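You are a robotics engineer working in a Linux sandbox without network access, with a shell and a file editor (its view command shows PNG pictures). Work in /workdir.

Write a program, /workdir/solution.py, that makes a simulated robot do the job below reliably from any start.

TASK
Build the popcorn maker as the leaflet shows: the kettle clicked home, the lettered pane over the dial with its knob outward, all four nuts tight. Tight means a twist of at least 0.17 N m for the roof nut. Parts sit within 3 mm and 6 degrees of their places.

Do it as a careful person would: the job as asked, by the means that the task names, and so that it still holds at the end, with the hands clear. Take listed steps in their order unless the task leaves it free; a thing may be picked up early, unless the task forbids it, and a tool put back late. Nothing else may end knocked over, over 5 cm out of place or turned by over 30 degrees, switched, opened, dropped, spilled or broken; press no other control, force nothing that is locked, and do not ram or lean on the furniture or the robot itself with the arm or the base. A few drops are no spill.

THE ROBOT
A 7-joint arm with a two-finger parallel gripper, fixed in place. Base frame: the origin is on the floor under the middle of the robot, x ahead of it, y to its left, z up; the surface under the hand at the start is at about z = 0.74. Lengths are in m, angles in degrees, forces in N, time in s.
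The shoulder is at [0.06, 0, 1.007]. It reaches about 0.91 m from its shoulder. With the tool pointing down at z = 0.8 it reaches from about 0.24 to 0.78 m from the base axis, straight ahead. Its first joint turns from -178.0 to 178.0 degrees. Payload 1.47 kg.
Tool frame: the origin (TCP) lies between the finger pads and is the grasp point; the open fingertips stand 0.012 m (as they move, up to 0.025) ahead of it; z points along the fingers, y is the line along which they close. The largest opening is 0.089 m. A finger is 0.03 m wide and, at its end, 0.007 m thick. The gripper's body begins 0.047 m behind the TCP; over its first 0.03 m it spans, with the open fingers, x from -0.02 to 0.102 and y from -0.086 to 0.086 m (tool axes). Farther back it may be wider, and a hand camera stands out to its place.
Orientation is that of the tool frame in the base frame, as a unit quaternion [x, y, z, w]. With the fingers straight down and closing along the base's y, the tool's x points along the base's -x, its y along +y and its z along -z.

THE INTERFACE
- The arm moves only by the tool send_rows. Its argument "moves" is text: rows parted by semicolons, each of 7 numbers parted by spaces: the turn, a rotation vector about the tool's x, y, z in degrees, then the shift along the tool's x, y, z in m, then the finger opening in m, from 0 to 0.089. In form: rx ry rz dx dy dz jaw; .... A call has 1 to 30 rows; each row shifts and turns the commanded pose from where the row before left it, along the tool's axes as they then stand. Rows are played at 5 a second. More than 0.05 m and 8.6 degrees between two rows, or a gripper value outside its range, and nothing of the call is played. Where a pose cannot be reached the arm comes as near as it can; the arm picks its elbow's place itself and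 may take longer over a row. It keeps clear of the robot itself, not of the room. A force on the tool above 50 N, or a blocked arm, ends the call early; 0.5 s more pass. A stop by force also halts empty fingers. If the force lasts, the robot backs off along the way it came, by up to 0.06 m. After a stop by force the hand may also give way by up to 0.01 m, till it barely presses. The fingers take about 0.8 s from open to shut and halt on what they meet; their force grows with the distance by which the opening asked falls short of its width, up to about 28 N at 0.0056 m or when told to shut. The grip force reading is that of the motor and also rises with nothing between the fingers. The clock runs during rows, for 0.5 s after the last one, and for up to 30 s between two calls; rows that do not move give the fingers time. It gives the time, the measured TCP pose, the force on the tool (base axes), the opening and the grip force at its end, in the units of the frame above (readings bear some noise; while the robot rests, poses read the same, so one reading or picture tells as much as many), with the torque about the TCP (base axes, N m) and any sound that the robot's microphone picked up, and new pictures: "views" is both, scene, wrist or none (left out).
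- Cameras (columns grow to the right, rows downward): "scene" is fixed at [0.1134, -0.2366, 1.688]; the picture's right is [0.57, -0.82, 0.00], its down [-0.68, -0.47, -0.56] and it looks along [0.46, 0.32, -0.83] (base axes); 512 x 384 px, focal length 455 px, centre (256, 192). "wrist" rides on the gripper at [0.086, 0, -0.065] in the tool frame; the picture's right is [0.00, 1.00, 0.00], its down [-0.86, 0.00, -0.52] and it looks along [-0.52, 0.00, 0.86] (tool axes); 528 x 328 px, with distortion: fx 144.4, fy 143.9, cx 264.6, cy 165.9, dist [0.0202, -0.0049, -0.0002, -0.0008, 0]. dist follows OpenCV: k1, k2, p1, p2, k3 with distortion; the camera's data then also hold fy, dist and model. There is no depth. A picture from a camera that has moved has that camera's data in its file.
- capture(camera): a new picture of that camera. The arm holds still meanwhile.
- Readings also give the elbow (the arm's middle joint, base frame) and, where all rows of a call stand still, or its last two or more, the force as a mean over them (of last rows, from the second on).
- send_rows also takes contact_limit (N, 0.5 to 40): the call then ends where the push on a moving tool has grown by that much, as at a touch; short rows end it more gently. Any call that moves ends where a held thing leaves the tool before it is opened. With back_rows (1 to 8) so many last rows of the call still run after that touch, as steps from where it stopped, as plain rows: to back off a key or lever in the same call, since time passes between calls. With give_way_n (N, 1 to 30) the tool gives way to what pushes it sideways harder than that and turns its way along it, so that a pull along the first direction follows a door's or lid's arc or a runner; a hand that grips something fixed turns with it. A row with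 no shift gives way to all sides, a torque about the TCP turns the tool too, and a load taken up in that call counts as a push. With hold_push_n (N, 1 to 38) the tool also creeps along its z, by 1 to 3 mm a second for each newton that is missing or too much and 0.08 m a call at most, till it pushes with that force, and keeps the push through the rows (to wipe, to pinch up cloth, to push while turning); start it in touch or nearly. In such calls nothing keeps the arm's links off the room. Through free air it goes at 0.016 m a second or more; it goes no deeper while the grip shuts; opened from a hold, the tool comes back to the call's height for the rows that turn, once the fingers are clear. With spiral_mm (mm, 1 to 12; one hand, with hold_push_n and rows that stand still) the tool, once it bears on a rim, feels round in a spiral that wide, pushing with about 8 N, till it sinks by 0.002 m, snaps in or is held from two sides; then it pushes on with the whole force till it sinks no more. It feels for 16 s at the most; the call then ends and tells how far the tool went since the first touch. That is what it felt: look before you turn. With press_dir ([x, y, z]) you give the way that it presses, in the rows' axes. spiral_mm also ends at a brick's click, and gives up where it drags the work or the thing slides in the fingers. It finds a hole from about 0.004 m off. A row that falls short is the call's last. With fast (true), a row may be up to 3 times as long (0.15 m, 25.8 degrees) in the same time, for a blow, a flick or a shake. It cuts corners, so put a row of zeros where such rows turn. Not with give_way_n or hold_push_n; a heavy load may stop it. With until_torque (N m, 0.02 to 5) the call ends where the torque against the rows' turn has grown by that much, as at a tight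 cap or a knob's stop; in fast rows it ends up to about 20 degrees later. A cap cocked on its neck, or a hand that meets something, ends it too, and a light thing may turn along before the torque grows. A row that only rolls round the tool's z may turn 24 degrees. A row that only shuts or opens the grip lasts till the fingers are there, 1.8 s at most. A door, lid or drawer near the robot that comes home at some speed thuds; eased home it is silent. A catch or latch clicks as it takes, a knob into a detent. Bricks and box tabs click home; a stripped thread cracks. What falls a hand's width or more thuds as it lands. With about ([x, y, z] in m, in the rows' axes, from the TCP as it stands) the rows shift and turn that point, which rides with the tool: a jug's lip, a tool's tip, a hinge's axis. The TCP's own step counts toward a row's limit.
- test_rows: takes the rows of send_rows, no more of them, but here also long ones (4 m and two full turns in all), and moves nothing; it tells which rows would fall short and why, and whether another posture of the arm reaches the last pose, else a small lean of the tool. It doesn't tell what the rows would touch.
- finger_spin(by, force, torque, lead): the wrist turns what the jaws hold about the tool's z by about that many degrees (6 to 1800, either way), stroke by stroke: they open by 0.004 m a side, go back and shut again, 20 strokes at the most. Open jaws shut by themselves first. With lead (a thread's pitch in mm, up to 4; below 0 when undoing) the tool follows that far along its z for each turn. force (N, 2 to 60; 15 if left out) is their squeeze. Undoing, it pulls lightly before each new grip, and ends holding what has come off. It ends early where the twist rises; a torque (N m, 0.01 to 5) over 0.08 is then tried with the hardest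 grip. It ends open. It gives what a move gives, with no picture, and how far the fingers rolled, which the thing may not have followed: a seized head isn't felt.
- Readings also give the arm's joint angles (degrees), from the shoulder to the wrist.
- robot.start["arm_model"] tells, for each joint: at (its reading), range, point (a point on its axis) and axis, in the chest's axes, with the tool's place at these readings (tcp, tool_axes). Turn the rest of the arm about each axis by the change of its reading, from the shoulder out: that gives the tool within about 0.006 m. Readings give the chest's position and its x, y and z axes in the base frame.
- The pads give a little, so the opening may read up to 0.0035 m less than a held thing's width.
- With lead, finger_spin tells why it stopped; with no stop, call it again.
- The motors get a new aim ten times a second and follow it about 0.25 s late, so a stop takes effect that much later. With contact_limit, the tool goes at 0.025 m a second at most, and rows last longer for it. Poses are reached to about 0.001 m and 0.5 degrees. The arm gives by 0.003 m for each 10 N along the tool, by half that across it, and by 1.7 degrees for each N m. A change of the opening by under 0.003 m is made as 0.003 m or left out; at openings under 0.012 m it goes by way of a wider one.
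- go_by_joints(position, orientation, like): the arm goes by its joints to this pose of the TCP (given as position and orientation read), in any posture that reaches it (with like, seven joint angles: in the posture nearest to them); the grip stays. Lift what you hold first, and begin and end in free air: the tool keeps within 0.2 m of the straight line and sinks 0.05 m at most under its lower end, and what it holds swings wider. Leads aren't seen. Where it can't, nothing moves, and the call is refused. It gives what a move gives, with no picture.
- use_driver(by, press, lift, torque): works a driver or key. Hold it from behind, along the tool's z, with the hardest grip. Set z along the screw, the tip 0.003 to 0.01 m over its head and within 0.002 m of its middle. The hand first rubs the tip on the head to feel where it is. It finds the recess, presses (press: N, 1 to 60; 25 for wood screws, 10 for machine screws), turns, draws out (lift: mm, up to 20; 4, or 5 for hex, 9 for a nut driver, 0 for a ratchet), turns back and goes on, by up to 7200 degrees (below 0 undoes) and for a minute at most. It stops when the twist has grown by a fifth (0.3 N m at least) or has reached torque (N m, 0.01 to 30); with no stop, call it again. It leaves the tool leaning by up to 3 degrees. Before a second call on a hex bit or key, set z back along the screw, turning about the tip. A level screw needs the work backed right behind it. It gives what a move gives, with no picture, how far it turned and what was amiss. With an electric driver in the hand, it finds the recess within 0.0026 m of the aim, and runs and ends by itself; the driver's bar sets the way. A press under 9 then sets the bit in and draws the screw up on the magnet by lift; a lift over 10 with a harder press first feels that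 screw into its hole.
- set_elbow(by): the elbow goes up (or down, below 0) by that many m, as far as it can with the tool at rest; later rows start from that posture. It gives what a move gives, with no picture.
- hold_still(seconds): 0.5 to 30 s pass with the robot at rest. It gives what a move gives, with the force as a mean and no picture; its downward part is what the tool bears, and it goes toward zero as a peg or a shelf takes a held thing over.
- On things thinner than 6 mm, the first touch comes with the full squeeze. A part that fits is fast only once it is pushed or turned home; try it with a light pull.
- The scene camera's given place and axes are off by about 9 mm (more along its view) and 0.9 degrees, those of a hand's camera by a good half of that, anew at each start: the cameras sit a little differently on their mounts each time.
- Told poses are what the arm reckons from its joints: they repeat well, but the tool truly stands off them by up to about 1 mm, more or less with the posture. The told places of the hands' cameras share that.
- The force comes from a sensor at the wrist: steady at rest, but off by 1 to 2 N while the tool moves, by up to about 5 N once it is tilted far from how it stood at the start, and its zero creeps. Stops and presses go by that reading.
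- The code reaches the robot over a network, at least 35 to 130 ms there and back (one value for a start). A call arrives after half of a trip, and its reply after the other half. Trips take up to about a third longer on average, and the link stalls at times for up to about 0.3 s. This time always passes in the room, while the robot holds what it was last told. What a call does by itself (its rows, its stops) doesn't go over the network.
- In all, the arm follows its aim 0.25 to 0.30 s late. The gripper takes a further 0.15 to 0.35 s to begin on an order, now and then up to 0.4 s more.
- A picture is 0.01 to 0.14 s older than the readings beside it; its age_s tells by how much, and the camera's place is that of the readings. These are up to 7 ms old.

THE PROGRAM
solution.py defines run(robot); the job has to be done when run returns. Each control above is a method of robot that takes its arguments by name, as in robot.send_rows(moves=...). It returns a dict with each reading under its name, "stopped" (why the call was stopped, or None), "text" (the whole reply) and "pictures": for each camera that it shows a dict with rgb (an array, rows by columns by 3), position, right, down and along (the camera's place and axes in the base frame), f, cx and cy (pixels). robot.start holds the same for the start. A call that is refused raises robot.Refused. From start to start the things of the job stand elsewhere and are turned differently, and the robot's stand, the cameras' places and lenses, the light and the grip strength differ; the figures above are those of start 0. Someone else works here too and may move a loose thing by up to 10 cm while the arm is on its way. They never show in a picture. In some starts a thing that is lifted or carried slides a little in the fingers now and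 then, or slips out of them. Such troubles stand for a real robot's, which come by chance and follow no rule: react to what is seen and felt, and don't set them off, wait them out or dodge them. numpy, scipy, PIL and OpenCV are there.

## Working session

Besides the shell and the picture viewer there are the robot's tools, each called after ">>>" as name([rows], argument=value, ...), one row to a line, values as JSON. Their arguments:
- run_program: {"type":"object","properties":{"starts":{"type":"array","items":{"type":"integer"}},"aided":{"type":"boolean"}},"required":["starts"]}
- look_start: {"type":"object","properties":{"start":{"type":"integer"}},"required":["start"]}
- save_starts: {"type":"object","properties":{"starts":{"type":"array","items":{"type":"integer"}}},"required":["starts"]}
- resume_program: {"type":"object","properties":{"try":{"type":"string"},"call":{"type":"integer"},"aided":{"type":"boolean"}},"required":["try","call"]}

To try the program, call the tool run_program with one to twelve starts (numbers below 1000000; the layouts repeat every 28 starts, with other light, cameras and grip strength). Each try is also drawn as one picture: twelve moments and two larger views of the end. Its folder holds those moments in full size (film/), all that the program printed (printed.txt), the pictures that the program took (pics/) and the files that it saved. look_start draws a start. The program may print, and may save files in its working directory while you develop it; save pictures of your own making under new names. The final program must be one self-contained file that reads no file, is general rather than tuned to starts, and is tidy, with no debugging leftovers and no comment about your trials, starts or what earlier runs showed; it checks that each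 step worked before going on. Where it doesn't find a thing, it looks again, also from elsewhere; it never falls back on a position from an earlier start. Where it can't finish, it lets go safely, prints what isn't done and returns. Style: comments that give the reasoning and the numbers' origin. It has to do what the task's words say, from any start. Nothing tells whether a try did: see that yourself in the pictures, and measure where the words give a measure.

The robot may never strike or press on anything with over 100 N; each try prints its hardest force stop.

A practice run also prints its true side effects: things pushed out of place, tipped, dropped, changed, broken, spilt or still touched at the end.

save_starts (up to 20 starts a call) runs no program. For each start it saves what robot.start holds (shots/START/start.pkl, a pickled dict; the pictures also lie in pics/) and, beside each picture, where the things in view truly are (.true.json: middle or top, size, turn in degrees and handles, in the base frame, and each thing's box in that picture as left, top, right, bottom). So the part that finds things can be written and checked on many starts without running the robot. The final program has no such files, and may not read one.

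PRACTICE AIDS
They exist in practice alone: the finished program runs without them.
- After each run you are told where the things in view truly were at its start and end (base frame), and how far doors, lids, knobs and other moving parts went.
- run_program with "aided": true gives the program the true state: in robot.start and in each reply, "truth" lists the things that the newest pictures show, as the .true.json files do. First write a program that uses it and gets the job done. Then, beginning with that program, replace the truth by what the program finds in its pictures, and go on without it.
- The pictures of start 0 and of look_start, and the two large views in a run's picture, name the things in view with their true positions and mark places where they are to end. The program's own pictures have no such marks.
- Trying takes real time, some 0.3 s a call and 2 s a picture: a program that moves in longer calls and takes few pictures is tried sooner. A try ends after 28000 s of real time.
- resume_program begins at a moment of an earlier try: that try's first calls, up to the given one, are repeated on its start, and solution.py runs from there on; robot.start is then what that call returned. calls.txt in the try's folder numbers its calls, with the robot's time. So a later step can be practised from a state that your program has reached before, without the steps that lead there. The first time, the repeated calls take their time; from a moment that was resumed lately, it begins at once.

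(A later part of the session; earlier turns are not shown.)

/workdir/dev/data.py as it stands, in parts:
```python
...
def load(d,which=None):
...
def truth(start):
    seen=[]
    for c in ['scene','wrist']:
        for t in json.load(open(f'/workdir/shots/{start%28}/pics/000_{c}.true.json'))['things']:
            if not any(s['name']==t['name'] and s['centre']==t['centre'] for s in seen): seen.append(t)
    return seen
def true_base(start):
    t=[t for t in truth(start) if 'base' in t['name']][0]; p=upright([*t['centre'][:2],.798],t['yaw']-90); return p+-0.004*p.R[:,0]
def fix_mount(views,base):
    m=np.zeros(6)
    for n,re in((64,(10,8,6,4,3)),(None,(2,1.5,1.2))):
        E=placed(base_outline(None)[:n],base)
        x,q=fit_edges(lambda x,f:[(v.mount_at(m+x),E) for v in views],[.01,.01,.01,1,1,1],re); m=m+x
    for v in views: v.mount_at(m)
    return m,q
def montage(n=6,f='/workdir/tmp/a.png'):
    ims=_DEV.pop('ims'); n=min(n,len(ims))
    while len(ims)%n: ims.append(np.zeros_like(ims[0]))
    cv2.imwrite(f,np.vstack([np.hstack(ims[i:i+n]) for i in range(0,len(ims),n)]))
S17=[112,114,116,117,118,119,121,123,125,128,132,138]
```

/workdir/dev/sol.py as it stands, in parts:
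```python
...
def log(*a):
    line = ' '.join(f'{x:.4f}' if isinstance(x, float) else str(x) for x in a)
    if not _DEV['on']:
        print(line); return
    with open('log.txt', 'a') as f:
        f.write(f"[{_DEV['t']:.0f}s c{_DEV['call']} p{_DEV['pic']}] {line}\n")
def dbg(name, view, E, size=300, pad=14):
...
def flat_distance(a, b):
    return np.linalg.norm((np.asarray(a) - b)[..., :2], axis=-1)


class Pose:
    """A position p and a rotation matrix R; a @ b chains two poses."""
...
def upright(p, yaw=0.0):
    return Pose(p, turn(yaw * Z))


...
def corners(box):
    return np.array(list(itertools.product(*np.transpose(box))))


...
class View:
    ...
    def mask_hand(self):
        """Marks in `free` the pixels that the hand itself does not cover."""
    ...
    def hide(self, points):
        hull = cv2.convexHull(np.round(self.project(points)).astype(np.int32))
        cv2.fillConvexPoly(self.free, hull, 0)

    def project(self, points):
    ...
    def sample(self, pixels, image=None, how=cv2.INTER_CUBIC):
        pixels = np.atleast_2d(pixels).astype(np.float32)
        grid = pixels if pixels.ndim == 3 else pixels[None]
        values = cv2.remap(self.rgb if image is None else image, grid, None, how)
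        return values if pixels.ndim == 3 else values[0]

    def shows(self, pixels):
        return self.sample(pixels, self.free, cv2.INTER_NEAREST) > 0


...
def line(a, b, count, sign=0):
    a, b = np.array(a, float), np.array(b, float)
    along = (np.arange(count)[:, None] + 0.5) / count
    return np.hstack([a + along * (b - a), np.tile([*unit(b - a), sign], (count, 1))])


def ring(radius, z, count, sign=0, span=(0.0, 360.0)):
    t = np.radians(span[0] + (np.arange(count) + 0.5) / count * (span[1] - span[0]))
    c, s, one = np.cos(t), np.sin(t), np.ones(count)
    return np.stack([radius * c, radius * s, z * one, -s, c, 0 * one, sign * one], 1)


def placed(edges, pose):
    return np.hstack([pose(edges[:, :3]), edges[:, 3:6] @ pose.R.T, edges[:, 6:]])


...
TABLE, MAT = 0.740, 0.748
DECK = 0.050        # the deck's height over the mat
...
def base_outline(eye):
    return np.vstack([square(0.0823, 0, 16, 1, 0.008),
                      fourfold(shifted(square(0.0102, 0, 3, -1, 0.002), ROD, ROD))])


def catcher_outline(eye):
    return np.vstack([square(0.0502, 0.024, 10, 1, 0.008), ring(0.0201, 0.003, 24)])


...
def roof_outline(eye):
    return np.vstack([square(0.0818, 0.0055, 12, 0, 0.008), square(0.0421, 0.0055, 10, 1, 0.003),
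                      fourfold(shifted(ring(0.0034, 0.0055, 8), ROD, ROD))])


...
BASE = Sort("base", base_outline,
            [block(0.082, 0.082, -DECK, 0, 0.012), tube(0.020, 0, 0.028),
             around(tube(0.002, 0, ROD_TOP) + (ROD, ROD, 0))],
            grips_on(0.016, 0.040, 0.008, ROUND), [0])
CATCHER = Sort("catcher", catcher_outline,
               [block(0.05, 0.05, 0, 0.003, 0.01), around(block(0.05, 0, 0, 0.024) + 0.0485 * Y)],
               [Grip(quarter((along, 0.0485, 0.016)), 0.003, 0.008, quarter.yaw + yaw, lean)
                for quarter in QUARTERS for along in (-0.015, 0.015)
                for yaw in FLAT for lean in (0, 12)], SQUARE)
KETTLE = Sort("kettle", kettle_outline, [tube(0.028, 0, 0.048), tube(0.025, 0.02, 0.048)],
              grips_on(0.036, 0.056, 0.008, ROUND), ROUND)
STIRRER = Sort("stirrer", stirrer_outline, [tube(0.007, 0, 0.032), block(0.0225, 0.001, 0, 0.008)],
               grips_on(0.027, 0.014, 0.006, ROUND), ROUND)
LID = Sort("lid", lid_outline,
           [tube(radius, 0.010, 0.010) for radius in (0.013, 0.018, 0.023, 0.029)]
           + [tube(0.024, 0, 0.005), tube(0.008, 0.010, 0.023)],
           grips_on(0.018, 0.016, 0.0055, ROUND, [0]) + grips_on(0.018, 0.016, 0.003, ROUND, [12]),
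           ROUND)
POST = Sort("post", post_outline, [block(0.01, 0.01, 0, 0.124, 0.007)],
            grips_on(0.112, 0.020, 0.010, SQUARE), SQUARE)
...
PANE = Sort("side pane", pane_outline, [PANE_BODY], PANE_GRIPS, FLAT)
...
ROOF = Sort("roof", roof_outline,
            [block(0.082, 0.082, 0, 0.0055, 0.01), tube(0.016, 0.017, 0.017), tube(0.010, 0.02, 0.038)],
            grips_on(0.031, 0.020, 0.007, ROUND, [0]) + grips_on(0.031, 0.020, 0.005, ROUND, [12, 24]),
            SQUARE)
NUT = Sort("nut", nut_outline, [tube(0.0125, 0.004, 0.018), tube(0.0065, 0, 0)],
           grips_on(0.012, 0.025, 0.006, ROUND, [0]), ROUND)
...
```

```bash
cd /workdir && cat dev/p6_hand.py dev/x3.py dev/x4.py dev/data.py dev/build.py
```

```text
# ---------------------------------------------------------------------------- handling

def clearance(tool, gap, points):
    """The distance from the hand to the nearest of some points."""
    local = tool.inverse()(points)
    local = local[(np.abs(local - (0.02, 0, -0.12)) < (0.11, 0.12, 0.18)).all(1)]
    if len(local) == 0:
        return 0.03
    boxes = hand_boxes(gap)
    outside = np.maximum(boxes[:, None, 0] - local, local - boxes[:, None, 1]).clip(0)
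    return np.sqrt((outside ** 2).sum(2).min())


def lowest(tool, gap):
    """The height of the hand's lowest point."""
    boxes = hand_boxes(gap) * tool.R[2]
    return tool.p[2] + boxes.min(1).sum(1).min()


def within_reach(tool):
    """The pose, drawn in toward the robot as far as the arm needs."""
    while wrist_state(tool)[0] < 0.012 and np.hypot(*tool.p[:2]) > 0.4:
        tool = tool + -0.004 * level(heading_of(tool.p))
    return tool


def rise(tool):
    """The way out from a grip: as near to straight up as the fingers' faces allow."""
    return unit(Z - tool.R[2, 1] * tool.R[:, 1])


def drawback(tool, gap, points, stroke):
    """A cost for working at a tool pose and up to `stroke` above it; infinite if we cannot."""
    top = tool + stroke * Z
    if not (reachable(tool) and reachable(top)):
        return np.inf
    room = clearance(tool, gap, points)
    if room < 0.002:
        return np.inf
    spare, roll = wrist_state(top)
    return ((max(0, 0.012 - room) / 0.005) ** 2 + (max(0, 0.04 - spare) / 0.02) ** 2
            + (roll / 110) ** 4 + (180 - tool.tilt) / 24)


class Hand:
    """Looks at parts, picks them up, carries them and sets them down."""

    def __init__(self, robot):
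        self.arm = Arm(robot)
        self.mount = np.zeros(6)  # the camera's shift and turn from where it is said to be
        self.parts = []
        self.held = None          # the part in the fingers,
        self.hold = None          # and its pose in the tool frame

    def snap(self):
        _DEV['call'] += 1; _DEV['pic'] += 1  #dev
        picture = self.arm.robot.capture(camera="wrist")["pictures"]["wrist"]
        view = View(picture, self.arm.tool.p, self.arm.gap, self.mount)
        #<dev
        view.number = _DEV['pic']
        with open('pics.txt', 'a') as f: f.write(_json.dumps({'n': _DEV['pic'], 'tcp': self.arm.tool.p.tolist(), 'gap': self.arm.gap, 'mount': self.mount.tolist(), 'held': self.held and self.held.sort.name, 'hold': self.held and [self.hold.p.tolist(), self.hold.R.tolist()]}) + '\n')
        #>dev
        return view

    def obstacles(self, but=None):
        return np.vstack([part.points() for part in self.parts if part not in (but, self.held)])

    def above_all(self, tool):
        """The pose raised until the hand and its load clear everything that stands."""
        bottom = lowest(tool, self.arm.jaw)
        if self.held:
            bottom = min(bottom, (tool @ self.hold)(self.held.sort.body)[:, 2].min())
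        roofed = any(part.sort is ROOF and part.built for part in self.parts)
        skyline = MAT + DECK + ROD_TOP + (0.030 if roofed else 0)
        return tool + max(0, skyline + 0.015 - bottom) * Z

    def travel(self, target, rest=0):
        """Goes up, across and down to a pose."""
        def climb(tool):
            heights = spread(tool.p[2], self.above_all(tool).p[2], 0.04)
            return [within_reach(tool.at_height(z)) for z in heights[1:]]

        up, down = [self.arm.aim] + climb(self.arm.aim), climb(target)[::-1] + [target]
        # A turn of the hand can swing its load lower than it hangs at either end.
        across = [within_reach(self.above_all(tool)) for tool in between(up[-1], down[0], 0.045)]
        self.arm.go(*up[1:], *across[:-1], *down, rest=rest)

    def look(self, camera, heading=0.0, lean=0.0):
        axes = hand_axes(heading, lean)
        self.travel(within_reach(Pose(camera - axes @ CAMERA, axes)), rest=1)
        return self.snap()

    def measure(self, part, views, sigma=(0.003, 0.003, 0.001, 0, 0, 3), **options):
        pose, quality = fit_pose(views, part.sort.outline, part.pose, sigma, **options)
        log('  measure', part.sort.name, pose, 'q', round(quality, 2), 'd', np.round((pose.p - part.pose.p) * 1e3, 1))  #dev
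        for v in views: dbg(part.sort.name, v, placed(part.sort.outline(pose.inverse()(v.camera.p)), pose))  #dev
        part.pose = pose
        return quality

    def measure_held(self, view):
        """Follows a slide in the fingers: along their faces, or a turn about their closing line."""
        pads = view.tool @ Pose(0.015 * Z)
        pose, quality = fit_pose([view], self.held.sort.outline, view.tool @ self.hold,
                                 (0.002, 0.0005, 0.002, 0.3, 2, 0.5), about=pads)
        hold = view.tool.inverse() @ pose
        log('  held', self.held.sort.name, pose, 'q', round(quality, 2), 'd', np.round((hold.p - self.hold.p) * 1e3, 1), np.round(rotvec(hold.R @ self.hold.R.T), 1))  #dev
        dbg('held', view, placed(self.held.sort.outline(pose.inverse()(view.camera.p)), pose))  #dev
        if quality > 0.9 and 0:
            self.hold = hold

    def plan(self, part, goals, stroke):
        """The best grip and goal: reachable and clear both where the part is and where it goes."""
        others, known = self.obstacles(but=part), {}
        best, choice = np.inf, None
        for grip in part.sort.grips:
            tool = part.pose @ grip.tool
            if lowest(tool, grip.width) < part.points()[:, 2].min() + 0.002:
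                continue
            first = grip.penalty + drawback(tool, min(OPEN, grip.width + 0.016), others, 0.05)
            for goal in goals if first < best else []:
                there = goal @ grip.tool
                key = np.round(np.append(there.p * 1000, there.R * 100)).astype(int).tobytes()
                if key not in known:
                    known[key] = drawback(there, grip.width + 0.005, others, stroke)
                if first + known[key] < best:
                    best, choice = first + known[key], (grip, goal)
        log('plan', part.sort.name, part.pose, round(best, 2), choice and (part.pose @ choice[0].tool, choice[1] @ choice[0].tool))  #dev
        return choice

    def pick(self, part, grip):
        arm = self.arm
        arm.jaw = min(OPEN, grip.width + 0.016)
        tool = part.pose @ grip.tool
        self.travel(tool + 0.045 * rise(tool), rest=1)
        self.measure(part, [self.snap()], (0.003, 0.003, 0.0003, 0, 0, 3))
        tool = part.pose @ grip.tool
        arm.go(tool + 0.025 * rise(tool))
        if not arm.push(tool, step=0.005, contact_limit=4):
            raise Failed(f"the fingers met something on their way to the {part.sort.name}")
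        arm.settle(tool, 0.0005, tries=3)
        arm.grip(0)
        if not -0.004 < arm.gap - grip.width < 0.002 or arm.gap < 0.001:
            raise Failed(f"the fingers missed the {part.sort.name}")
        hold = arm.tool.inverse() @ part.pose
        # The fingers have drawn the part to the middle between them.
        spot = hold(grip.tool((0, 0, 0.015)))
        self.held, self.hold = part, hold + -spot[1] * Y
        arm.go(arm.aim + 0.02 * Z, step=0.007, rest=1)
        self.measure_held(self.snap())

    def sunk(self, goal):
        """How far the held part still stands above its goal."""
        return (self.arm.tool @ self.hold).p[2] - goal.p[2]

    def feel(self, force, spiral=None):
        """Presses straight down, if need be feeling round for a hole."""
        options = {"spiral_mm": spiral} if spiral else {}
        self.arm.play([self.arm.aim] * 3, hold_push_n=force,
                      press_dir=(-self.arm.aim.R[2]).tolist(), **options)

    def release(self, width):
        arm = self.arm
        self.held.pose = arm.tool @ self.hold
        self.held = None
        arm.grip(width + 0.008)
        arm.go(arm.aim + 0.03 * rise(arm.aim), step=0.01, rest=1)


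import pickle as _pk, glob as _gl
SORTS={s.name:s for s in (BASE,CATCHER,KETTLE,STIRRER,LID,POST,PANE,HATCH,ROOF,NUT)}
class Job(Hand):
    def save(s,k):
        _pk.dump(dict(k=k,t=s.arm.reply['time'],tcp=s.arm.tool.p,mount=s.mount,aim=(s.arm.aim.p,s.arm.aim.R),jaw=s.arm.jaw,dev=dict(_DEV),
          parts=[(p.sort.name,p.pose.p,p.pose.R,p.built) for p in s.parts]),open(f"ck_{k:02d}_c{_DEV['call']}.pkl",'wb'))
    def load(s):
        for f in sorted(_gl.glob('/workdir/runs/*/ck_*.pkl'))[::-1]:
            d=_pk.load(open(f,'rb'))
            if abs(d['t']-s.arm.reply['time'])<0.3 and np.allclose(d['tcp'],s.arm.tool.p,atol=3e-4):
                s.mount=d['mount']; s.arm.aim=Pose(*d['aim']); s.arm.jaw=d['jaw']; _DEV['call']=d['dev']['call']
                for n,p,R,b in d['parts']:
                    s.parts.append(Part(SORTS[n],Pose(p,R))); s.parts[-1].built=b
                s.base=s.parts[0]; return d['k']
        raise Exception('no checkpoint')
    def calibrate(s):
        base=s.base.pose; views=[]
        for h,lean,out,z in [(-100,0,.11,.24),(-50,28,0,.22),(0,0,.06,.24),(50,28,0,.22),(100,0,.11,.24)]:
            views.append(s.look(base.p+out*level(h)+z*Z,h,lean))
        def model(x,fresh):
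            E=placed(base_outline(None)[:(64 if coarse else None)],moved(base,x[:6],Pose(base.p))); return [(v.mount_at(s.mount+x[6:]),E) for v in views]
        for coarse,re in((True,(12,10,8,6,4)),(False,(2,1.5,1.2))):
            x,q=fit_edges(model,[.01,.01,.004,0,0,3,.01,.01,.01,1,1,1],re); base=moved(base,x[:6],Pose(base.p)); s.mount=s.mount+x[6:]
        log('cal',base,s.mount,q); s.base.pose=base
    def setup(s,truth):
        a=s.arm
        names={'base':BASE,'catcher':CATCHER,'popping':KETTLE,'stirrer':STIRRER,'lid':LID,'post':POST,'side':PANE,'hatch':HATCH,'maker roof':ROOF,'nut':NUT}
        for k,sort in names.items():
            for t in truth:
                if k in t['name']:
                    p=upright([*t['centre'][:2],t['foot_top_z'][0]],t['yaw'])
                    if sort is BASE: p=upright(p.p+DECK*Z,t['yaw']-90); p=p+-0.004*p.R[:,0]
                    if sort is HATCH: p=p+0.006*X
                    s.parts.append(Part(sort,p))
        s.base=s.parts[0]
        a.untwist(Pose([0.45,0.05,1.06],hand_axes(0)))
        s.calibrate()
        g=Pose(s.base.pose.p+(0.008+tip_length(0.039))*Z,hand_axes(0)); a.jaw=0.055
        s.travel(g+0.04*Z); a.go(g,step=0.01); a.grip(0)
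        a.push(a.aim+0.005*Z); a.push(a.aim+(-0.045*X),step=0.005); a.push(a.aim+(-0.005*Z))
        a.grip(0.055); s.base.pose=s.base.pose+(-0.045*X)
        s.see_base()
    def see_base(s):
        s.measure(s.base,[s.look(s.base.pose.p+.05*X+.24*Z)],(.003,.003,.0003,0,0,2))
    def lower(s,goal,tol=0.0015):
        a=s.arm; stuck=0
        for _ in range(12):
            left=s.sunk(goal)
            a.push(a.aim+-(left+0.003)*Z,step=0.004 if left>0.02 else 0.002,contact_limit=5); log('above goal',s.sunk(goal)*1e3)
            if s.sunk(goal)<tol: return True
            if s.sunk(goal)>left-0.002:
                stuck+=1
                if stuck>2: return False
                s.feel(3,3); log('above goal',s.sunk(goal)*1e3)
    def put(s,sort,spot,yaw,entry,force=3,near=None):
        a=s.arm
        part=min((p for p in s.parts if p.sort is sort and not p.built),key=lambda p:np.hypot(*p.pose.p[:2]))
        goals=[s.base.pose@upright(spot,yaw+y) for y in sort.yaws]
        grip,goal=s.plan(part,goals,entry+0.015)
        s.pick(part,grip)
        s.travel(goal@s.hold.inverse()+(entry+0.012)*Z,rest=1)
        v=s.snap(); s.measure_held(v)
        b=Part(BASE,s.base.pose); s.measure(b,[v],(.001,.001,.0003,0,0,1))
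        tool=goal@s.hold.inverse()
        a.settle(tool+(entry+0.003)*Z,point=s.hold.p,tries=4)
        a.push(tool+(entry-0.005)*Z,step=0.0015,contact_limit=2); log('above goal',s.sunk(goal)*1e3)
        if a.stopped and _DEV.get('k',0)!=15:
            s.feel(3,3); log('above goal',s.sunk(goal)*1e3)
        log('rest at',s.base.pose.inverse()@a.tool@s.hold); s.snap()
        if sort is NUT:
            for k in range(3):
                r=a.call('finger_spin',by=1440,lead=1.0,torque=0.25,force=15); log(r['text'][-400:]); log('above goal',s.sunk(goal)*1e3)
                v=s.snap(); dbg('spin',v,placed(nut_outline(goal.inverse()(v.camera.p)),goal))
                if a.stopped: break
        s.release(grip.width); part.built=True
        s.measure(part,[s.snap()],(.002,.002,.002,1,1,2)); log('is at',s.base.pose.inverse()@part.pose)
        part.pose=goal
def run(robot):
    j=Job(robot); k0=0
    if robot.start['time']>0: k0=j.load()
    for p in j.parts:
        if p.sort in (PANE,HATCH) and not p.built: p.pose=Pose([p.pose.p[0]+0.001,p.pose.p[1],0.7488],turn([0,-2.5,0])@turn(90*Z))
        if p.sort in (POST,ROOF) and not p.built: p.pose=p.pose.at_height(0.7485)
    steps=[lambda:j.setup(robot.start['truth']),
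           lambda:j.put(CATCHER,(0,0,0),0,0.028),
           lambda:j.put(KETTLE,(0,0,0.028),0,0.010,force=20),
           lambda:j.put(STIRRER,(0,0,0.0403),0,0.026),
           lambda:j.put(LID,(0,0,0.070),0,0.008)]
    steps+=[lambda x=x,y=y:j.put(POST,(x*ROD,y*ROD,-0.004),0,ROD_TOP+0.004) for x,y in((-1,-1),(-1,1),(1,1),(1,-1))]
    steps+=[lambda y=y:j.put(PANE,ROD*level(y),y+90,0.120) for y in (180,90,270)]
    steps+=[lambda:j.put(HATCH,ROD*level(0),-90,0.120),lambda:j.put(ROOF,(0,0,0.120),0,0.013)]
    steps+=[lambda x=x,y=y:j.put(NUT,(x*ROD,y*ROD,0.1255),0,0.0075) for x,y in((-1,-1),(1,1))]
    for k in range(k0,len(steps)):
        _DEV['k']=k; j.save(k); log('=== step',k); steps[k]()
    j.save(len(steps))
def run(robot):
    h=Hand(robot); a=h.arm; T={}
    def note(t):
        for x in t or []:
            if not any(x['name']==y['name'] and np.linalg.norm(np.subtract(x['centre'],y['centre']))<0.012 for y in T.values()): T[len(T)]=dict(x,at=_DEV['pic'])
    note(robot.start['truth'])
    cap=robot.capture
    def capture(**k):
        r=cap(**k); note(r.get('truth')); return r
    robot.capture=capture
    a.untwist(Pose([0.42,0.2,1.04],hand_axes(0,20)))
    for x,y in [(.42,.46),(.42,.22),(.42,-.04),(.42,-.30),(.64,-.30),(.64,-.04),(.64,.22),(.64,.46)]:
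        h.look(np.array([x,y,1.09]),0,31); log(a.tool,a.reply['joint angles'])
    t=[t for t in T.values() if 'base' in t['name']][0]; b=np.array([*t['centre'][:2],.798])
    for hd,lean,out,z in [(100,0,.11,.24),(50,28,0,.24),(0,0,.11,.24),(-50,28,0,.24),(-100,0,.11,.24)]:
        h.look(b+out*level(hd)+z*Z,hd,lean); log(a.tool,a.reply['joint angles'])
    _json.dump(list(T.values()),open('truth.json','w'))
import sys,glob,json,os; sys.path.insert(0,'/workdir/dev')
from sol import *
from sol import _DEV
_DEV['on']=False
def load(d,which=None):
    d=glob.glob(f'/workdir/runs/{d}*')[0] if not d.startswith('/') else d
    fs=sorted(glob.glob(d+'/pics/*wrist.png'))[1:]; meta=[json.loads(l) for l in open(d+'/pics.txt')]
    out=[]
    for k,(f,m) in enumerate(zip(fs,meta)):
        if which is not None and k+1 not in which: continue
        p=json.load(open(f[:-4]+'.json')); p['rgb']=cv2.imread(f)[...,::-1]
        v=View(p,np.array(m['tcp']),m['gap'],np.array(m['mount'])); v.number=m['n']; v.meta=m; out.append(v)
    return out
def truth(start):
    seen=[]
    for c in ['scene','wrist']:
        for t in json.load(open(f'/workdir/shots/{start%28}/pics/000_{c}.true.json'))['things']:
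            if not any(s['name']==t['name'] and s['centre']==t['centre'] for s in seen): seen.append(t)
    return seen
def true_base(start):
    t=[t for t in truth(start) if 'base' in t['name']][0]; p=upright([*t['centre'][:2],.798],t['yaw']-90); return p+-0.004*p.R[:,0]
def fix_mount(views,base):
    m=np.zeros(6)
    for n,re in((64,(10,8,6,4,3)),(None,(2,1.5,1.2))):
        E=placed(base_outline(None)[:n],base)
        x,q=fit_edges(lambda x,f:[(v.mount_at(m+x),E) for v in views],[.01,.01,.01,1,1,1],re); m=m+x
    for v in views: v.mount_at(m)
    return m,q
def montage(n=6,f='/workdir/tmp/a.png'):
    ims=_DEV.pop('ims'); n=min(n,len(ims))
    while len(ims)%n: ims.append(np.zeros_like(ims[0]))
    cv2.imwrite(f,np.vstack([np.hstack(ims[i:i+n]) for i in range(0,len(ims),n)]))
S17=[112,114,116,117,118,119,121,123,125,128,132,138]
import sys,glob,re
mode=sys.argv[1]; src=''.join(open(f).read() for f in sorted(glob.glob('/workdir/dev/p[0-9]*.py')))
if mode=='final':
    src=re.sub(r'(?ms)^ *#<dev\n.*?^ *#>dev\n','',src)
    src=''.join(l for l in src.splitlines(True) if not l.rstrip().endswith('#dev'))
    src=re.sub(r'\n{4,}','\n\n\n',src).rstrip()+'\n'
for f in sys.argv[2:]: src+='\n'+open(f).read()
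open('/workdir/solution.py' if mode!='lib' else '/workdir/dev/sol.py','w').write(src)
compile(src,'solution.py','exec')
```

```bash
cd /workdir; python3 dev/build.py lib; cat > tmp/m1.py <<'E'
import sys; sys.path.insert(0,'/workdir/dev')
from data import *
vs=load('017_start121')
ims=[np.ascontiguousarray(v.rgb[...,::-1]).astype(np.uint8) for v in vs]
while len(ims)%3: ims.append(np.zeros_like(ims[0]))
cv2.imwrite('/workdir/tmp/a.png',np.vstack([np.hstack(ims[i:i+3]) for i in range(0,len(ims),3)]))
for t in truth(121): print(t)
E
python3 tmp/m1.py | cut -c1-260
```

```text
{'name': 'popcorn maker base', 'centre': [0.664, 0.09, 0.839], 'size': [0.164, 0.172, 0.183], 'yaw': -90.0, 'tilt': 0, 'foot_top_z': [0.748, 0.931], 'box': [205, 126, 274, 215]}
{'name': 'popcorn catcher', 'centre': [0.625, 0.292, 0.76], 'size': [0.1, 0.1, 0.024], 'yaw': -99.0, 'tilt': 0, 'foot_top_z': [0.748, 0.772], 'box': [209, 223, 258, 269]}
{'name': 'kernel stirrer', 'centre': [0.462, 0.056, 0.76], 'size': [0.045, 0.014, 0.032], 'yaw': 180.0, 'tilt': 11, 'foot_top_z': [0.74, 0.78], 'box': [302, 188, 314, 198]}
{'name': 'kettle lid', 'centre': [0.588, -0.047, 0.759], 'size': [0.058, 0.058, 0.023], 'yaw': -172.0, 'tilt': 0, 'foot_top_z': [0.748, 0.771], 'box': [268, 158, 286, 171]}
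{'name': 'corner post', 'centre': [0.523, 0.475, 0.81], 'size': [0.02, 0.02, 0.124], 'yaw': -90.0, 'tilt': 0, 'foot_top_z': [0.748, 0.872], 'box': [246, 294, 258, 329]}
{'name': 'corner post', 'centre': [0.523, 0.405, 0.81], 'size': [0.02, 0.02, 0.124], 'yaw': -90.0, 'tilt': 0, 'foot_top_z': [0.748, 0.872], 'box': [255, 265, 266, 300]}
{'name': 'corner post', 'centre': [0.523, 0.335, 0.81], 'size': [0.02, 0.02, 0.124], 'yaw': -90.0, 'tilt': 0, 'foot_top_z': [0.748, 0.872], 'box': [263, 239, 274, 275]}
{'name': 'corner post', 'centre': [0.523, 0.265, 0.81], 'size': [0.02, 0.02, 0.124], 'yaw': -90.0, 'tilt': 0, 'foot_top_z': [0.748, 0.872], 'box': [270, 216, 281, 252]}
{'name': 'side pane', 'centre': [0.726, -0.23, 0.807], 'size': [0.117, 0.003, 0.119], 'yaw': -90.0, 'tilt': 2, 'foot_top_z': [0.748, 0.867], 'box': [246, 90, 256, 132]}
{'name': 'side pane', 'centre': [0.661, -0.23, 0.807], 'size': [0.117, 0.003, 0.119], 'yaw': -90.0, 'tilt': 2, 'foot_top_z': [0.748, 0.867], 'box': [264, 93, 274, 135]}
{'name': 'side pane', 'centre': [0.596, -0.23, 0.807], 'size': [0.117, 0.003, 0.119], 'yaw': -90.0, 'tilt': 2, 'foot_top_z': [0.748, 0.867], 'box': [282, 94, 292, 138]}
{'name': 'hatch pane', 'centre': [0.525, -0.23, 0.807], 'size': [0.117, 0.015, 0.119], 'yaw': -90.0, 'tilt': 2, 'foot_top_z': [0.747, 0.867], 'box': [303, 98, 311, 129]}
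{'name': 'popcorn maker roof', 'centre': [0.659, 0.452, 0.767], 'size': [0.164, 0.164, 0.038], 'yaw': 83.0, 'tilt': 0, 'foot_top_z': [0.748, 0.786], 'box': [153, 260, 245, 345]}
{'name': 'popping kettle', 'centre': [0.783, -0.085, 0.768], 'size': [0.056, 0.056, 0.048], 'yaw': 106.0, 'tilt': 14, 'foot_top_z': [0.736, 0.799], 'box': [213, 133, 233, 153]}
{'name': 'roof nut', 'centre': [0.375, 0.205, 0.749], 'size': [0.025, 0.025, 0.018], 'yaw': -76.0, 'tilt': 0, 'foot_top_z': [0.74, 0.758], 'box': [328, 236, 338, 246]}
{'name': 'roof nut', 'centre': [0.428, 0.205, 0.749], 'size': [0.025, 0.025, 0.018], 'yaw': 58.0, 'tilt': 0, 'foot_top_z': [0.74, 0.758], 'box': [308, 232, 318, 242]}
```

View /workdir/tmp/a.png

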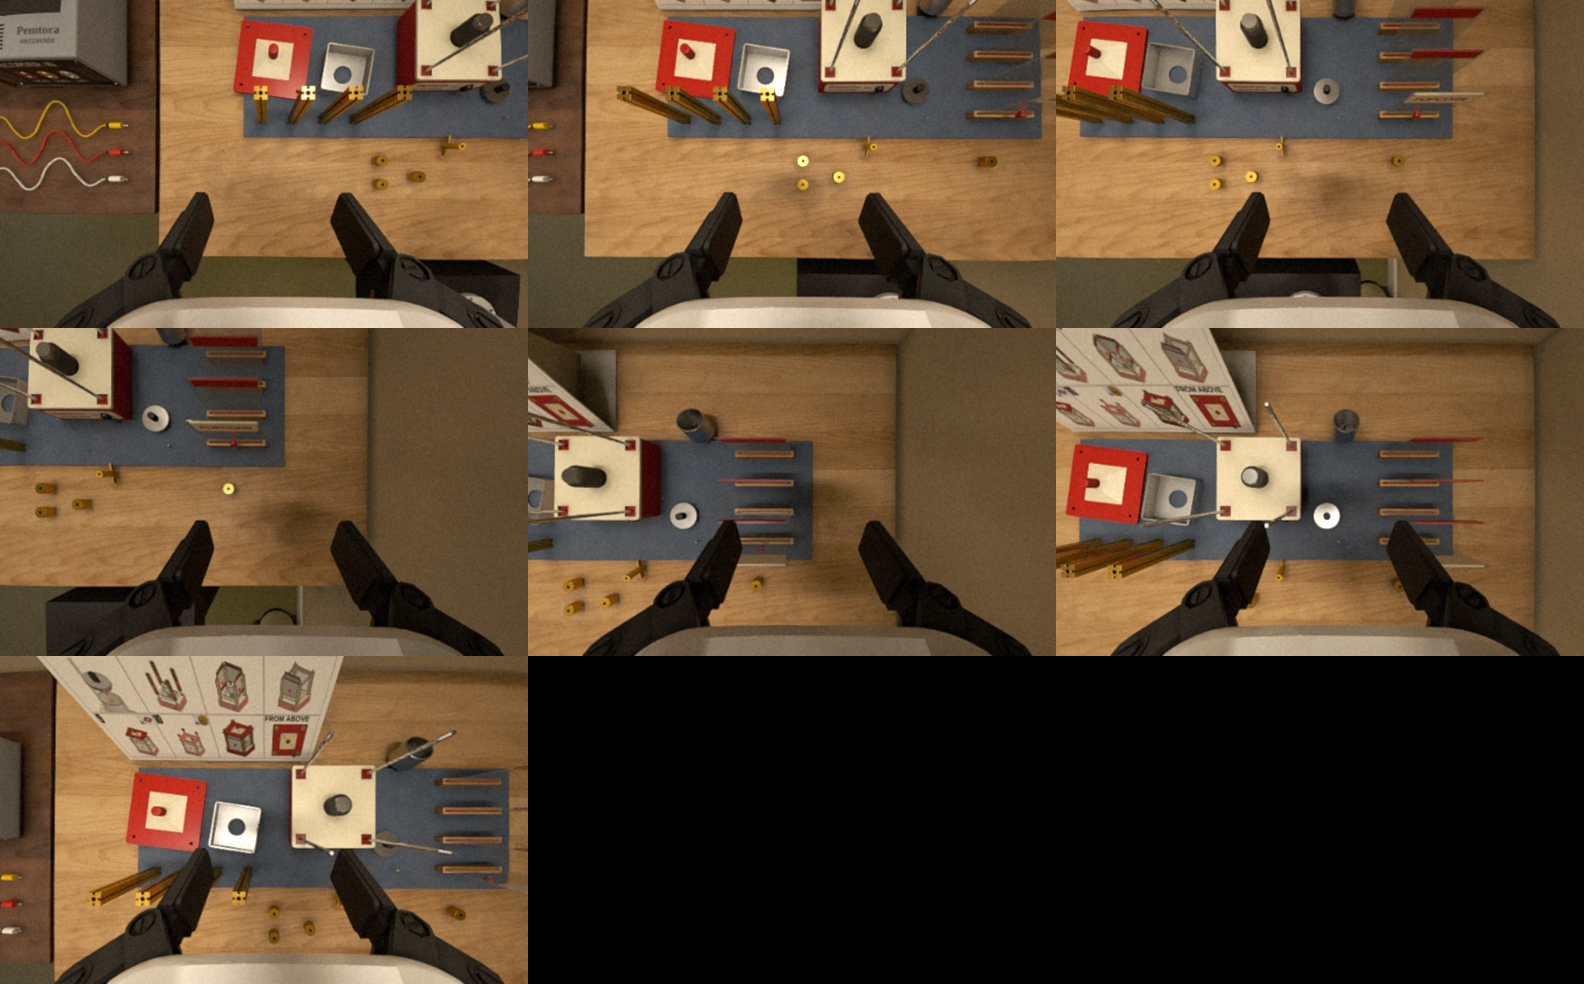

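```bash
cd /workdir && cat > dev/p5_find.py <<'E'
# ---------------------------------------------------------------------------- finding

CELL = 0.002  # about one pixel of a picture from survey height
FIELD = np.stack(np.meshgrid(np.arange(0.24, 0.92, CELL), np.arange(-0.60, 0.70, CELL), [0.0],
                             indexing="ij"), -1)[:, :, 0]


def colours(rgb):
    """How surely pixels are brass, red, mat, wood or pale, from the logs of their ratios.

    Red over green and blue over green measure about 0.3 and -1.2 on brass, 1.3 and -0.4 on
    red, -0.05 and 0 on the mat, 0.3 and -0.5 on wood, and 0.1 and -0.25 on the pale deck.
    Light and camera shift them by up to 0.07; shade hardly does.
    """
    logs = np.log(rgb.clip(0) + 4)
    red, blue = logs[..., 0] - logs[..., 1], logs[..., 2] - logs[..., 1]

    def over(value, limit, blur=0.1):
        return np.clip(0.5 + (value - limit) / blur, 0, 1)

    return {"brass": over(-blue, 0.76, 0.2) * over(-red, -0.8),
            "red": over(red, 0.75, 0.3),
            "mat": over(blue - red, -0.15),
            "wood": over(red - blue, 0.58) * over(blue, -0.76, 0.2) * over(-red, -0.55),
            "pale": over(red - blue, 0.1) * over(blue - red, -0.58) * over(logs[..., 1], 4.6, 0.3)}


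def grain(rgb):
    """Edges as complex numbers: twice the angle across the edge, and a strength up to 1."""
    logs = np.log(rgb.clip(0) + 16)
    slope = cv2.Sobel(logs, -1, 0, 1, scale=1 / 8) + 1j * cv2.Sobel(logs, -1, 1, 0, scale=1 / 8)
    return (slope ** 2).mean(2) / ((np.abs(slope) ** 2).mean(2) + 0.04 ** 2)


class Survey:
    """Maps of the table from above. Pictures laid on a level agree only on what is at it."""

    def __init__(self, views):
        self.views, self.layers = views, {}

    def layer(self, name, z):
        key = round(z / 0.002)
        if key not in self.layers:
            sums, count = {}, 0.05
            for view in self.views:
                pixels = view.project(FIELD + z * Z)
                rgb = view.sample(pixels, how=cv2.INTER_LINEAR)
                # A steep look is sharper, and less is hidden from it.
                steep = 1 / (1 + (flat_distance(FIELD, view.camera.p) / (view.camera.p[2] - z)) ** 2)
                weight = (view.shows(pixels) * steep ** 2).astype(np.float32)
                for what, values in dict(colours(rgb), edges=grain(rgb)).items():
                    sums[what] = sums.get(what, 0) + weight * values
                count = count + weight
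            self.layers[key] = {what: total / count for what, total in sums.items()}
        return self.layers[key][name]

    def match(self, edges, z):
        """How well level edges, put at each place of the field and raised by z, match."""
        total = np.zeros(FIELD.shape[:2], np.float32)
        for height in np.unique(edges[:, 2]):
            x, y, _, dx, dy, _, _ = edges[edges[:, 2] == height].T
            cells = np.round(np.array([x, y]) / CELL).astype(int)
            size = np.abs(cells).max()
            kernel = np.zeros((2 * size + 1,) * 2, np.complex64)
            np.add.at(kernel, tuple(cells + size), -(dx + 1j * dy) ** 2 / len(edges))
            seen = self.layer("edges", z + height)
            for part in (np.real, np.imag):
                total += cv2.filter2D(part(seen).astype(np.float32), -1, part(kernel),
                                      borderType=cv2.BORDER_CONSTANT)
        return total


def peaks(score, count, apart):
    """The cells of the highest scores, at least `apart` from one another."""
    score, found = score.copy(), []
    for _ in range(count):
        cell = np.unravel_index(np.argmax(score), score.shape)
        found.append(cell)
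        score[flat_distance(FIELD, FIELD[cell]) < apart] = -np.inf
    return found


E
python3 dev/build.py lib
cat > tmp/m2.py <<'E'
import sys,time; sys.path.insert(0,'/workdir/dev')
from data import *
st=int(sys.argv[1]); vs=load(f'017_start{st}'); print(fix_mount(vs,true_base(st)))
s=Survey(vs); t=time.time()
def show(a): return np.ascontiguousarray((np.clip(a,0,1)*255).astype(np.uint8)[::-1,::-1])
ims=[]
for z in (0.752,0.798,0.868):
    c=np.stack([s.layer('mat',z)*.7+s.layer('pale',z),s.layer('brass',z)+s.layer('pale',z)+.3*s.layer('wood',z),s.layer('red',z)+s.layer('brass',z)+s.layer('pale',z)+.4*s.layer('wood',z)],-1)
    e=np.abs(s.layer('edges',z)); ims.append(np.hstack([show(c),show(np.stack([e]*3,-1))]))
print(time.time()-t)
cv2.imwrite('/workdir/tmp/a.png',np.vstack(ims))
E
python3 tmp/m2.py 121
```

```text
(array([-0.0055,  0.004 ,  0.0045,  0.2729, -0.1432, -0.294 ]), np.float64(0.9426470588235294))
2.2450833320617676
```

View /workdir/tmp/a.png

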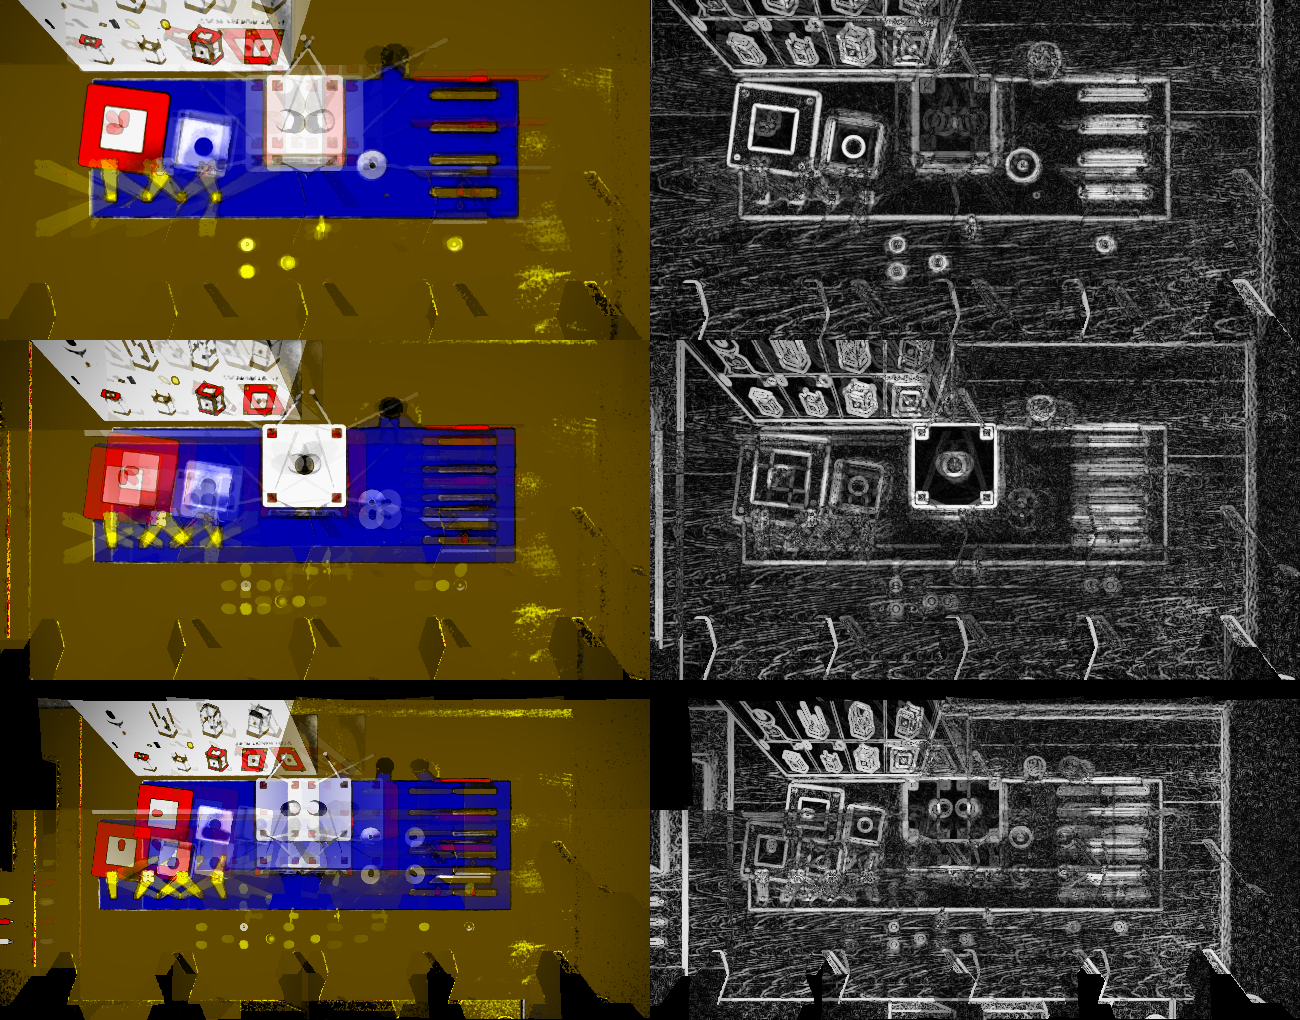

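```bash
cd /workdir && python3 - <<'E'
import re
s=open('dev/p5_find.py').read()
a=s.index('def grain'); 
s=s[:a]+'''def grain(rgb):
    """Edges as complex numbers: twice the angle across the edge, and a strength up to 1."""
    logs = np.log(rgb.clip(0) + 16)
    slope = cv2.Sobel(logs, -1, 0, 1, scale=1 / 8) + 1j * cv2.Sobel(logs, -1, 1, 0, scale=1 / 8)
    # The wood's own grain changes the logs by up to 0.04 a pixel.
    return (slope ** 2).mean(2) / ((np.abs(slope) ** 2).mean(2) + 0.06 ** 2)


def smear(image, kernel):
    return cv2.filter2D(image.astype(np.float32), -1, kernel.astype(np.float32),
                        borderType=cv2.BORDER_CONSTANT)


class Survey:
    """Maps of the table from above. Pictures laid on a level agree only on what is at it."""

    def __init__(self, views):
        self.views, self.layers = views, {}

    def layer(self, name, z):
        key = name, round(z / 0.002)
        if key not in self.layers:
            total, count = 0, 0.05
            for view in self.views:
                pixels = view.project(FIELD + z * Z)
                rgb = view.sample(pixels, how=cv2.INTER_LINEAR)
                # A steep look is sharper, and less is hidden from it.
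                slant = flat_distance(FIELD, view.camera.p) / (view.camera.p[2] - z)
                weight = (view.shows(pixels) / (1 + slant ** 2)).astype(np.float32)
                total = total + weight * (grain(rgb) if name == "edges" else colours(rgb)[name])
                count = count + weight
            self.layers[key] = total / count
        return self.layers[key]

    def colour(self, name, z, inner, outer):
        """The share of a colour in a ring round each place of the field."""
        steps = np.arange(-round(outer / CELL), round(outer / CELL) + 1) * CELL
        radius = np.hypot(*np.meshgrid(steps, steps))
        kernel = (radius >= inner) & (radius <= outer)
        return smear(self.layer(name, z), kernel / kernel.sum())

    def edges(self, edges, z, yaws=(0,)):
        """How well level edges, raised by z, match at each place, and at which yaw."""
        scores = np.zeros((len(yaws), *FIELD.shape[:2]), np.float32)
        for score, yaw in zip(scores, yaws):
            turned = placed(edges, upright((0, 0, 0), yaw))
            for height in np.unique(edges[:, 2]):
                x, y, _, dx, dy, _, _ = turned[edges[:, 2] == height].T
                cells = np.round(np.array([x, y]) / CELL).astype(int)
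                size = np.abs(cells).max()
                kernel = np.zeros((2 * size + 1,) * 2, complex)
                np.add.at(kernel, tuple(cells + size), -(dx + 1j * dy) ** 2 / len(edges))
                seen = self.layer("edges", z + height)
                score += smear(seen.real, kernel.real) + smear(seen.imag, kernel.imag)
        return scores.max(0), np.array(yaws)[scores.argmax(0)]

    def scan(self, sort):
        """A score up to 1 for a part's standing at each place, and its likeliest yaw there."""
        if sort is BASE:
            score, yaw = self.edges(base_outline(None), MAT + DECK, range(0, 90, 3))
            return score * self.colour("pale", MAT + DECK, 0.03, 0.07), yaw
        if sort is ROOF:
            score, yaw = self.edges(roof_outline(None)[:88], MAT, range(0, 90, 3))
            return score * self.colour("red", MAT + 0.0055, 0.058, 0.078), yaw
        if sort is CATCHER:
            return self.edges(catcher_outline(None), MAT, range(0, 90, 5))
        if sort is KETTLE:
            score, yaw = self.edges(ring(0.0265, 0, 64), MAT + 0.046)
            return score * (1 - self.colour("red", MAT + 0.046, 0, 0.03)), yaw
        if sort is LID:
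            score, yaw = self.edges(ring(0.029, 0, 64), MAT + 0.010)
            return score * (1 - self.colour("red", MAT + 0.010, 0, 0.03)), yaw
        if sort is POST:
            return np.min([self.colour("brass", MAT + z, 0, 0.006) for z in (0.01, 0.06, 0.118)], 0), 0 * FIELD[..., 0]
        if sort in (NUT, STIRRER):
            z = TABLE + 0.012
            return self.colour("brass", z, 0, 0.007) - self.colour("brass", z, 0.026, 0.032), 0 * FIELD[..., 0]
        score, yaw = self.edges(rack_outline(None), MAT, range(0, 180, 3))
        return score, yaw


def rack_outline(eye):
    return np.vstack([line((-0.066, y, 0.013), (0.066, y, 0.013), 20) for y in (-0.007, 0.007)]
                     + [line((x, -0.006, 0.013), (x, 0.006, 0.013), 6) for x in (-0.066, 0.066)])


def peaks(score, count, apart):
    """The cells of the highest scores, at least `apart` from one another."""
    score, found = score.copy(), []
    for _ in range(count):
        cell = np.unravel_index(np.argmax(score), score.shape)
        found.append(cell)
        score[flat_distance(FIELD, FIELD[cell]) < apart] = -np.inf
    return found


'''
open('dev/p5_find.py','w').write(s)
E
python3 dev/build.py lib
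cat > tmp/m3.py <<'E'
import sys,time; sys.path.insert(0,'/workdir/dev')
from data import *
for st in map(int,sys.argv[1:]) if sys.argv[1:] else S17:
    vs=load(f'017_start{st}'); T=truth(st); fix_mount(vs,true_base(st))
    for v in vs: v.mask_hand()
    s=Survey(vs); out=f'{st}'; t0=time.time()
    for sort,key,n,ap in ((BASE,'base',1,.08),(ROOF,'maker roof',1,.08),(CATCHER,'catcher',1,.05),(KETTLE,'popping',1,.04),(LID,'lid',1,.04),(POST,'post',4,.025),(PANE,'pane',4,.04),(NUT,('nut','stirrer'),5,.024)):
        sc,yaw=s.scan(sort); tt=[t for t in T if any(k in t['name'] for k in ([key] if isinstance(key,str) else key))]
        out+=f' |{sort.name[:4]}'
        for c in peaks(sc,n+1,ap):
            d=min([flat_distance(FIELD[c],t['centre']) for t in tt]+[1])
            out+=f" {sc[c]*100:.0f}"+('' if d<.009 else 'x' if d>.02 else '~')
            if sort is POST and d<.02:
                for v in vs: v.hide(FIELD[c]+corners([(-.013,-.013,MAT),(.013,.013,MAT+.126)]))
    print(out,f'{time.time()-t0:.0f}s')
E
python3 tmp/m3.py
```

```text
112 |base 82 13x |roof 73 6x |catc 83 33x |kett 70 36x |lid 70 25x |post 97 90 54 49 33x |side 72 66 64 64 41x |nut 98x 97x 94 92 77 48x 24s
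114 |base 80 12x |roof 68 5x |catc 80 27x |kett 63 37x |lid 67 28x |post 82 72 47 45 29x |side 71 64 62~ 57 44x |nut 99 92x 83x 82 75x 68 22s
116 |base 83 13x |roof 75 7x |catc 89 30x |kett 68 34x |lid 71 27x |post 83 83 76 66 44x |side 71 68 65 61 42x |nut 98x 81 75 72 71x 51x 23s
117 |base 80 13x |roof 68 5x |catc 73 27x |kett 41 36x |lid 68 29x |post 70 58 52 38 21x |side 66 57 56~ 56 40x |nut 91 83 75x 69 64x 34x 23s
118 |base 84 14x |roof 74 6x |catc 80 34x |kett 68 35x |lid 69 30x |post 93 71 66 65 35x |side 71 67 65 60 46x |nut 98x 95 93 92 91x 78x 23s
119 |base 83 11x |roof 71 6x |catc 86 30x |kett 64 36x |lid 65 26x |post 89 86 73 56 38x |side 71 63 61 60 39x |nut 99x 99x 89 84 80 58x 25s
121 |base 82 14x |roof 75 6x |catc 82 37x |kett 44 38x |lid 74 26x |post 92 80 52 50 46x |side 73 70 67~ 64 40x |nut 99 93x 90 80x 74 49x 25s
123 |base 82 14x |roof 65 5x |catc 82 26x |kett 40 38x |lid 65 30x |post 81 72 60 60 56x |side 65 60 60 51 46x |nut 99 98 97x 91 77x 45x 28s
125 |base 83 13x |roof 71 6x |catc 85 36x |kett 76 33x |lid 76 26x |post 74 72 72 69 32x |side 73 70 69 66 45x |nut 96 90 89x 81 77x 61x 30s
128 |base 84 15x |roof 77 6x |catc 81 31x |kett 71 34x |lid 25x 24x |post 83 72 52 41~ 29x |side 72 68~ 68 61 41x |nut 99x 98x 96 77 69 41x 28s
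132 |base 82 13x |roof 78 7x |catc 83 34x |kett 51 36x |lid 72 25x |post 81 68 53 38~ 29x |side 73 69 65 65 41x |nut 97 90x 86 78x 63 27x 24s
138 |base 75 13x |roof 75 7x |catc 85 31x |kett 70 31x |lid 68 28x |post 86 63 61 42 33~ |side 70 66 64 64~ 48x |nut 96x 91 83x 74 48 36x 23s
```

```bash
cd /workdir && cat > tmp/m4.py <<'E'
import sys,time; sys.path.insert(0,'/workdir/dev')
from data import *
for st,key in ((128,'lid'),(117,'popping'),(123,'popping'),(132,'post')):
    vs=load(f'017_start{st}'); T=truth(st); fix_mount(vs,true_base(st))
    t=[t for t in T if key in t['name']][-1]; print(t)
    vs.sort(key=lambda v:flat_distance(v.camera.p,t['centre']))
    for v in vs[:5]: dbg(key,v,placed(ring(.045,0,8),Pose(t['centre'])),size=240,pad=4)
montage(5)
E
python3 tmp/m4.py
```

```text
{'name': 'kettle lid', 'centre': [0.781, -0.232, 0.756], 'size': [0.058, 0.058, 0.023], 'yaw': 8.0, 'tilt': 11, 'foot_top_z': [0.738, 0.774], 'box': [271, 144, 288, 155]}
{'name': 'popping kettle', 'centre': [0.757, -0.133, 0.769], 'size': [0.056, 0.056, 0.048], 'yaw': 14.0, 'tilt': 18, 'foot_top_z': [0.736, 0.802], 'box': [330, 191, 360, 221]}
{'name': 'popping kettle', 'centre': [0.775, -0.185, 0.769], 'size': [0.056, 0.056, 0.048], 'yaw': 156.0, 'tilt': 19, 'foot_top_z': [0.734, 0.804], 'box': [239, 175, 255, 191]}
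{'name': 'corner post', 'centre': [0.523, 0.265, 0.81], 'size': [0.02, 0.02, 0.124], 'yaw': -90.0, 'tilt': 0, 'foot_top_z': [0.748, 0.872], 'box': [207, 147, 221, 182]}
```

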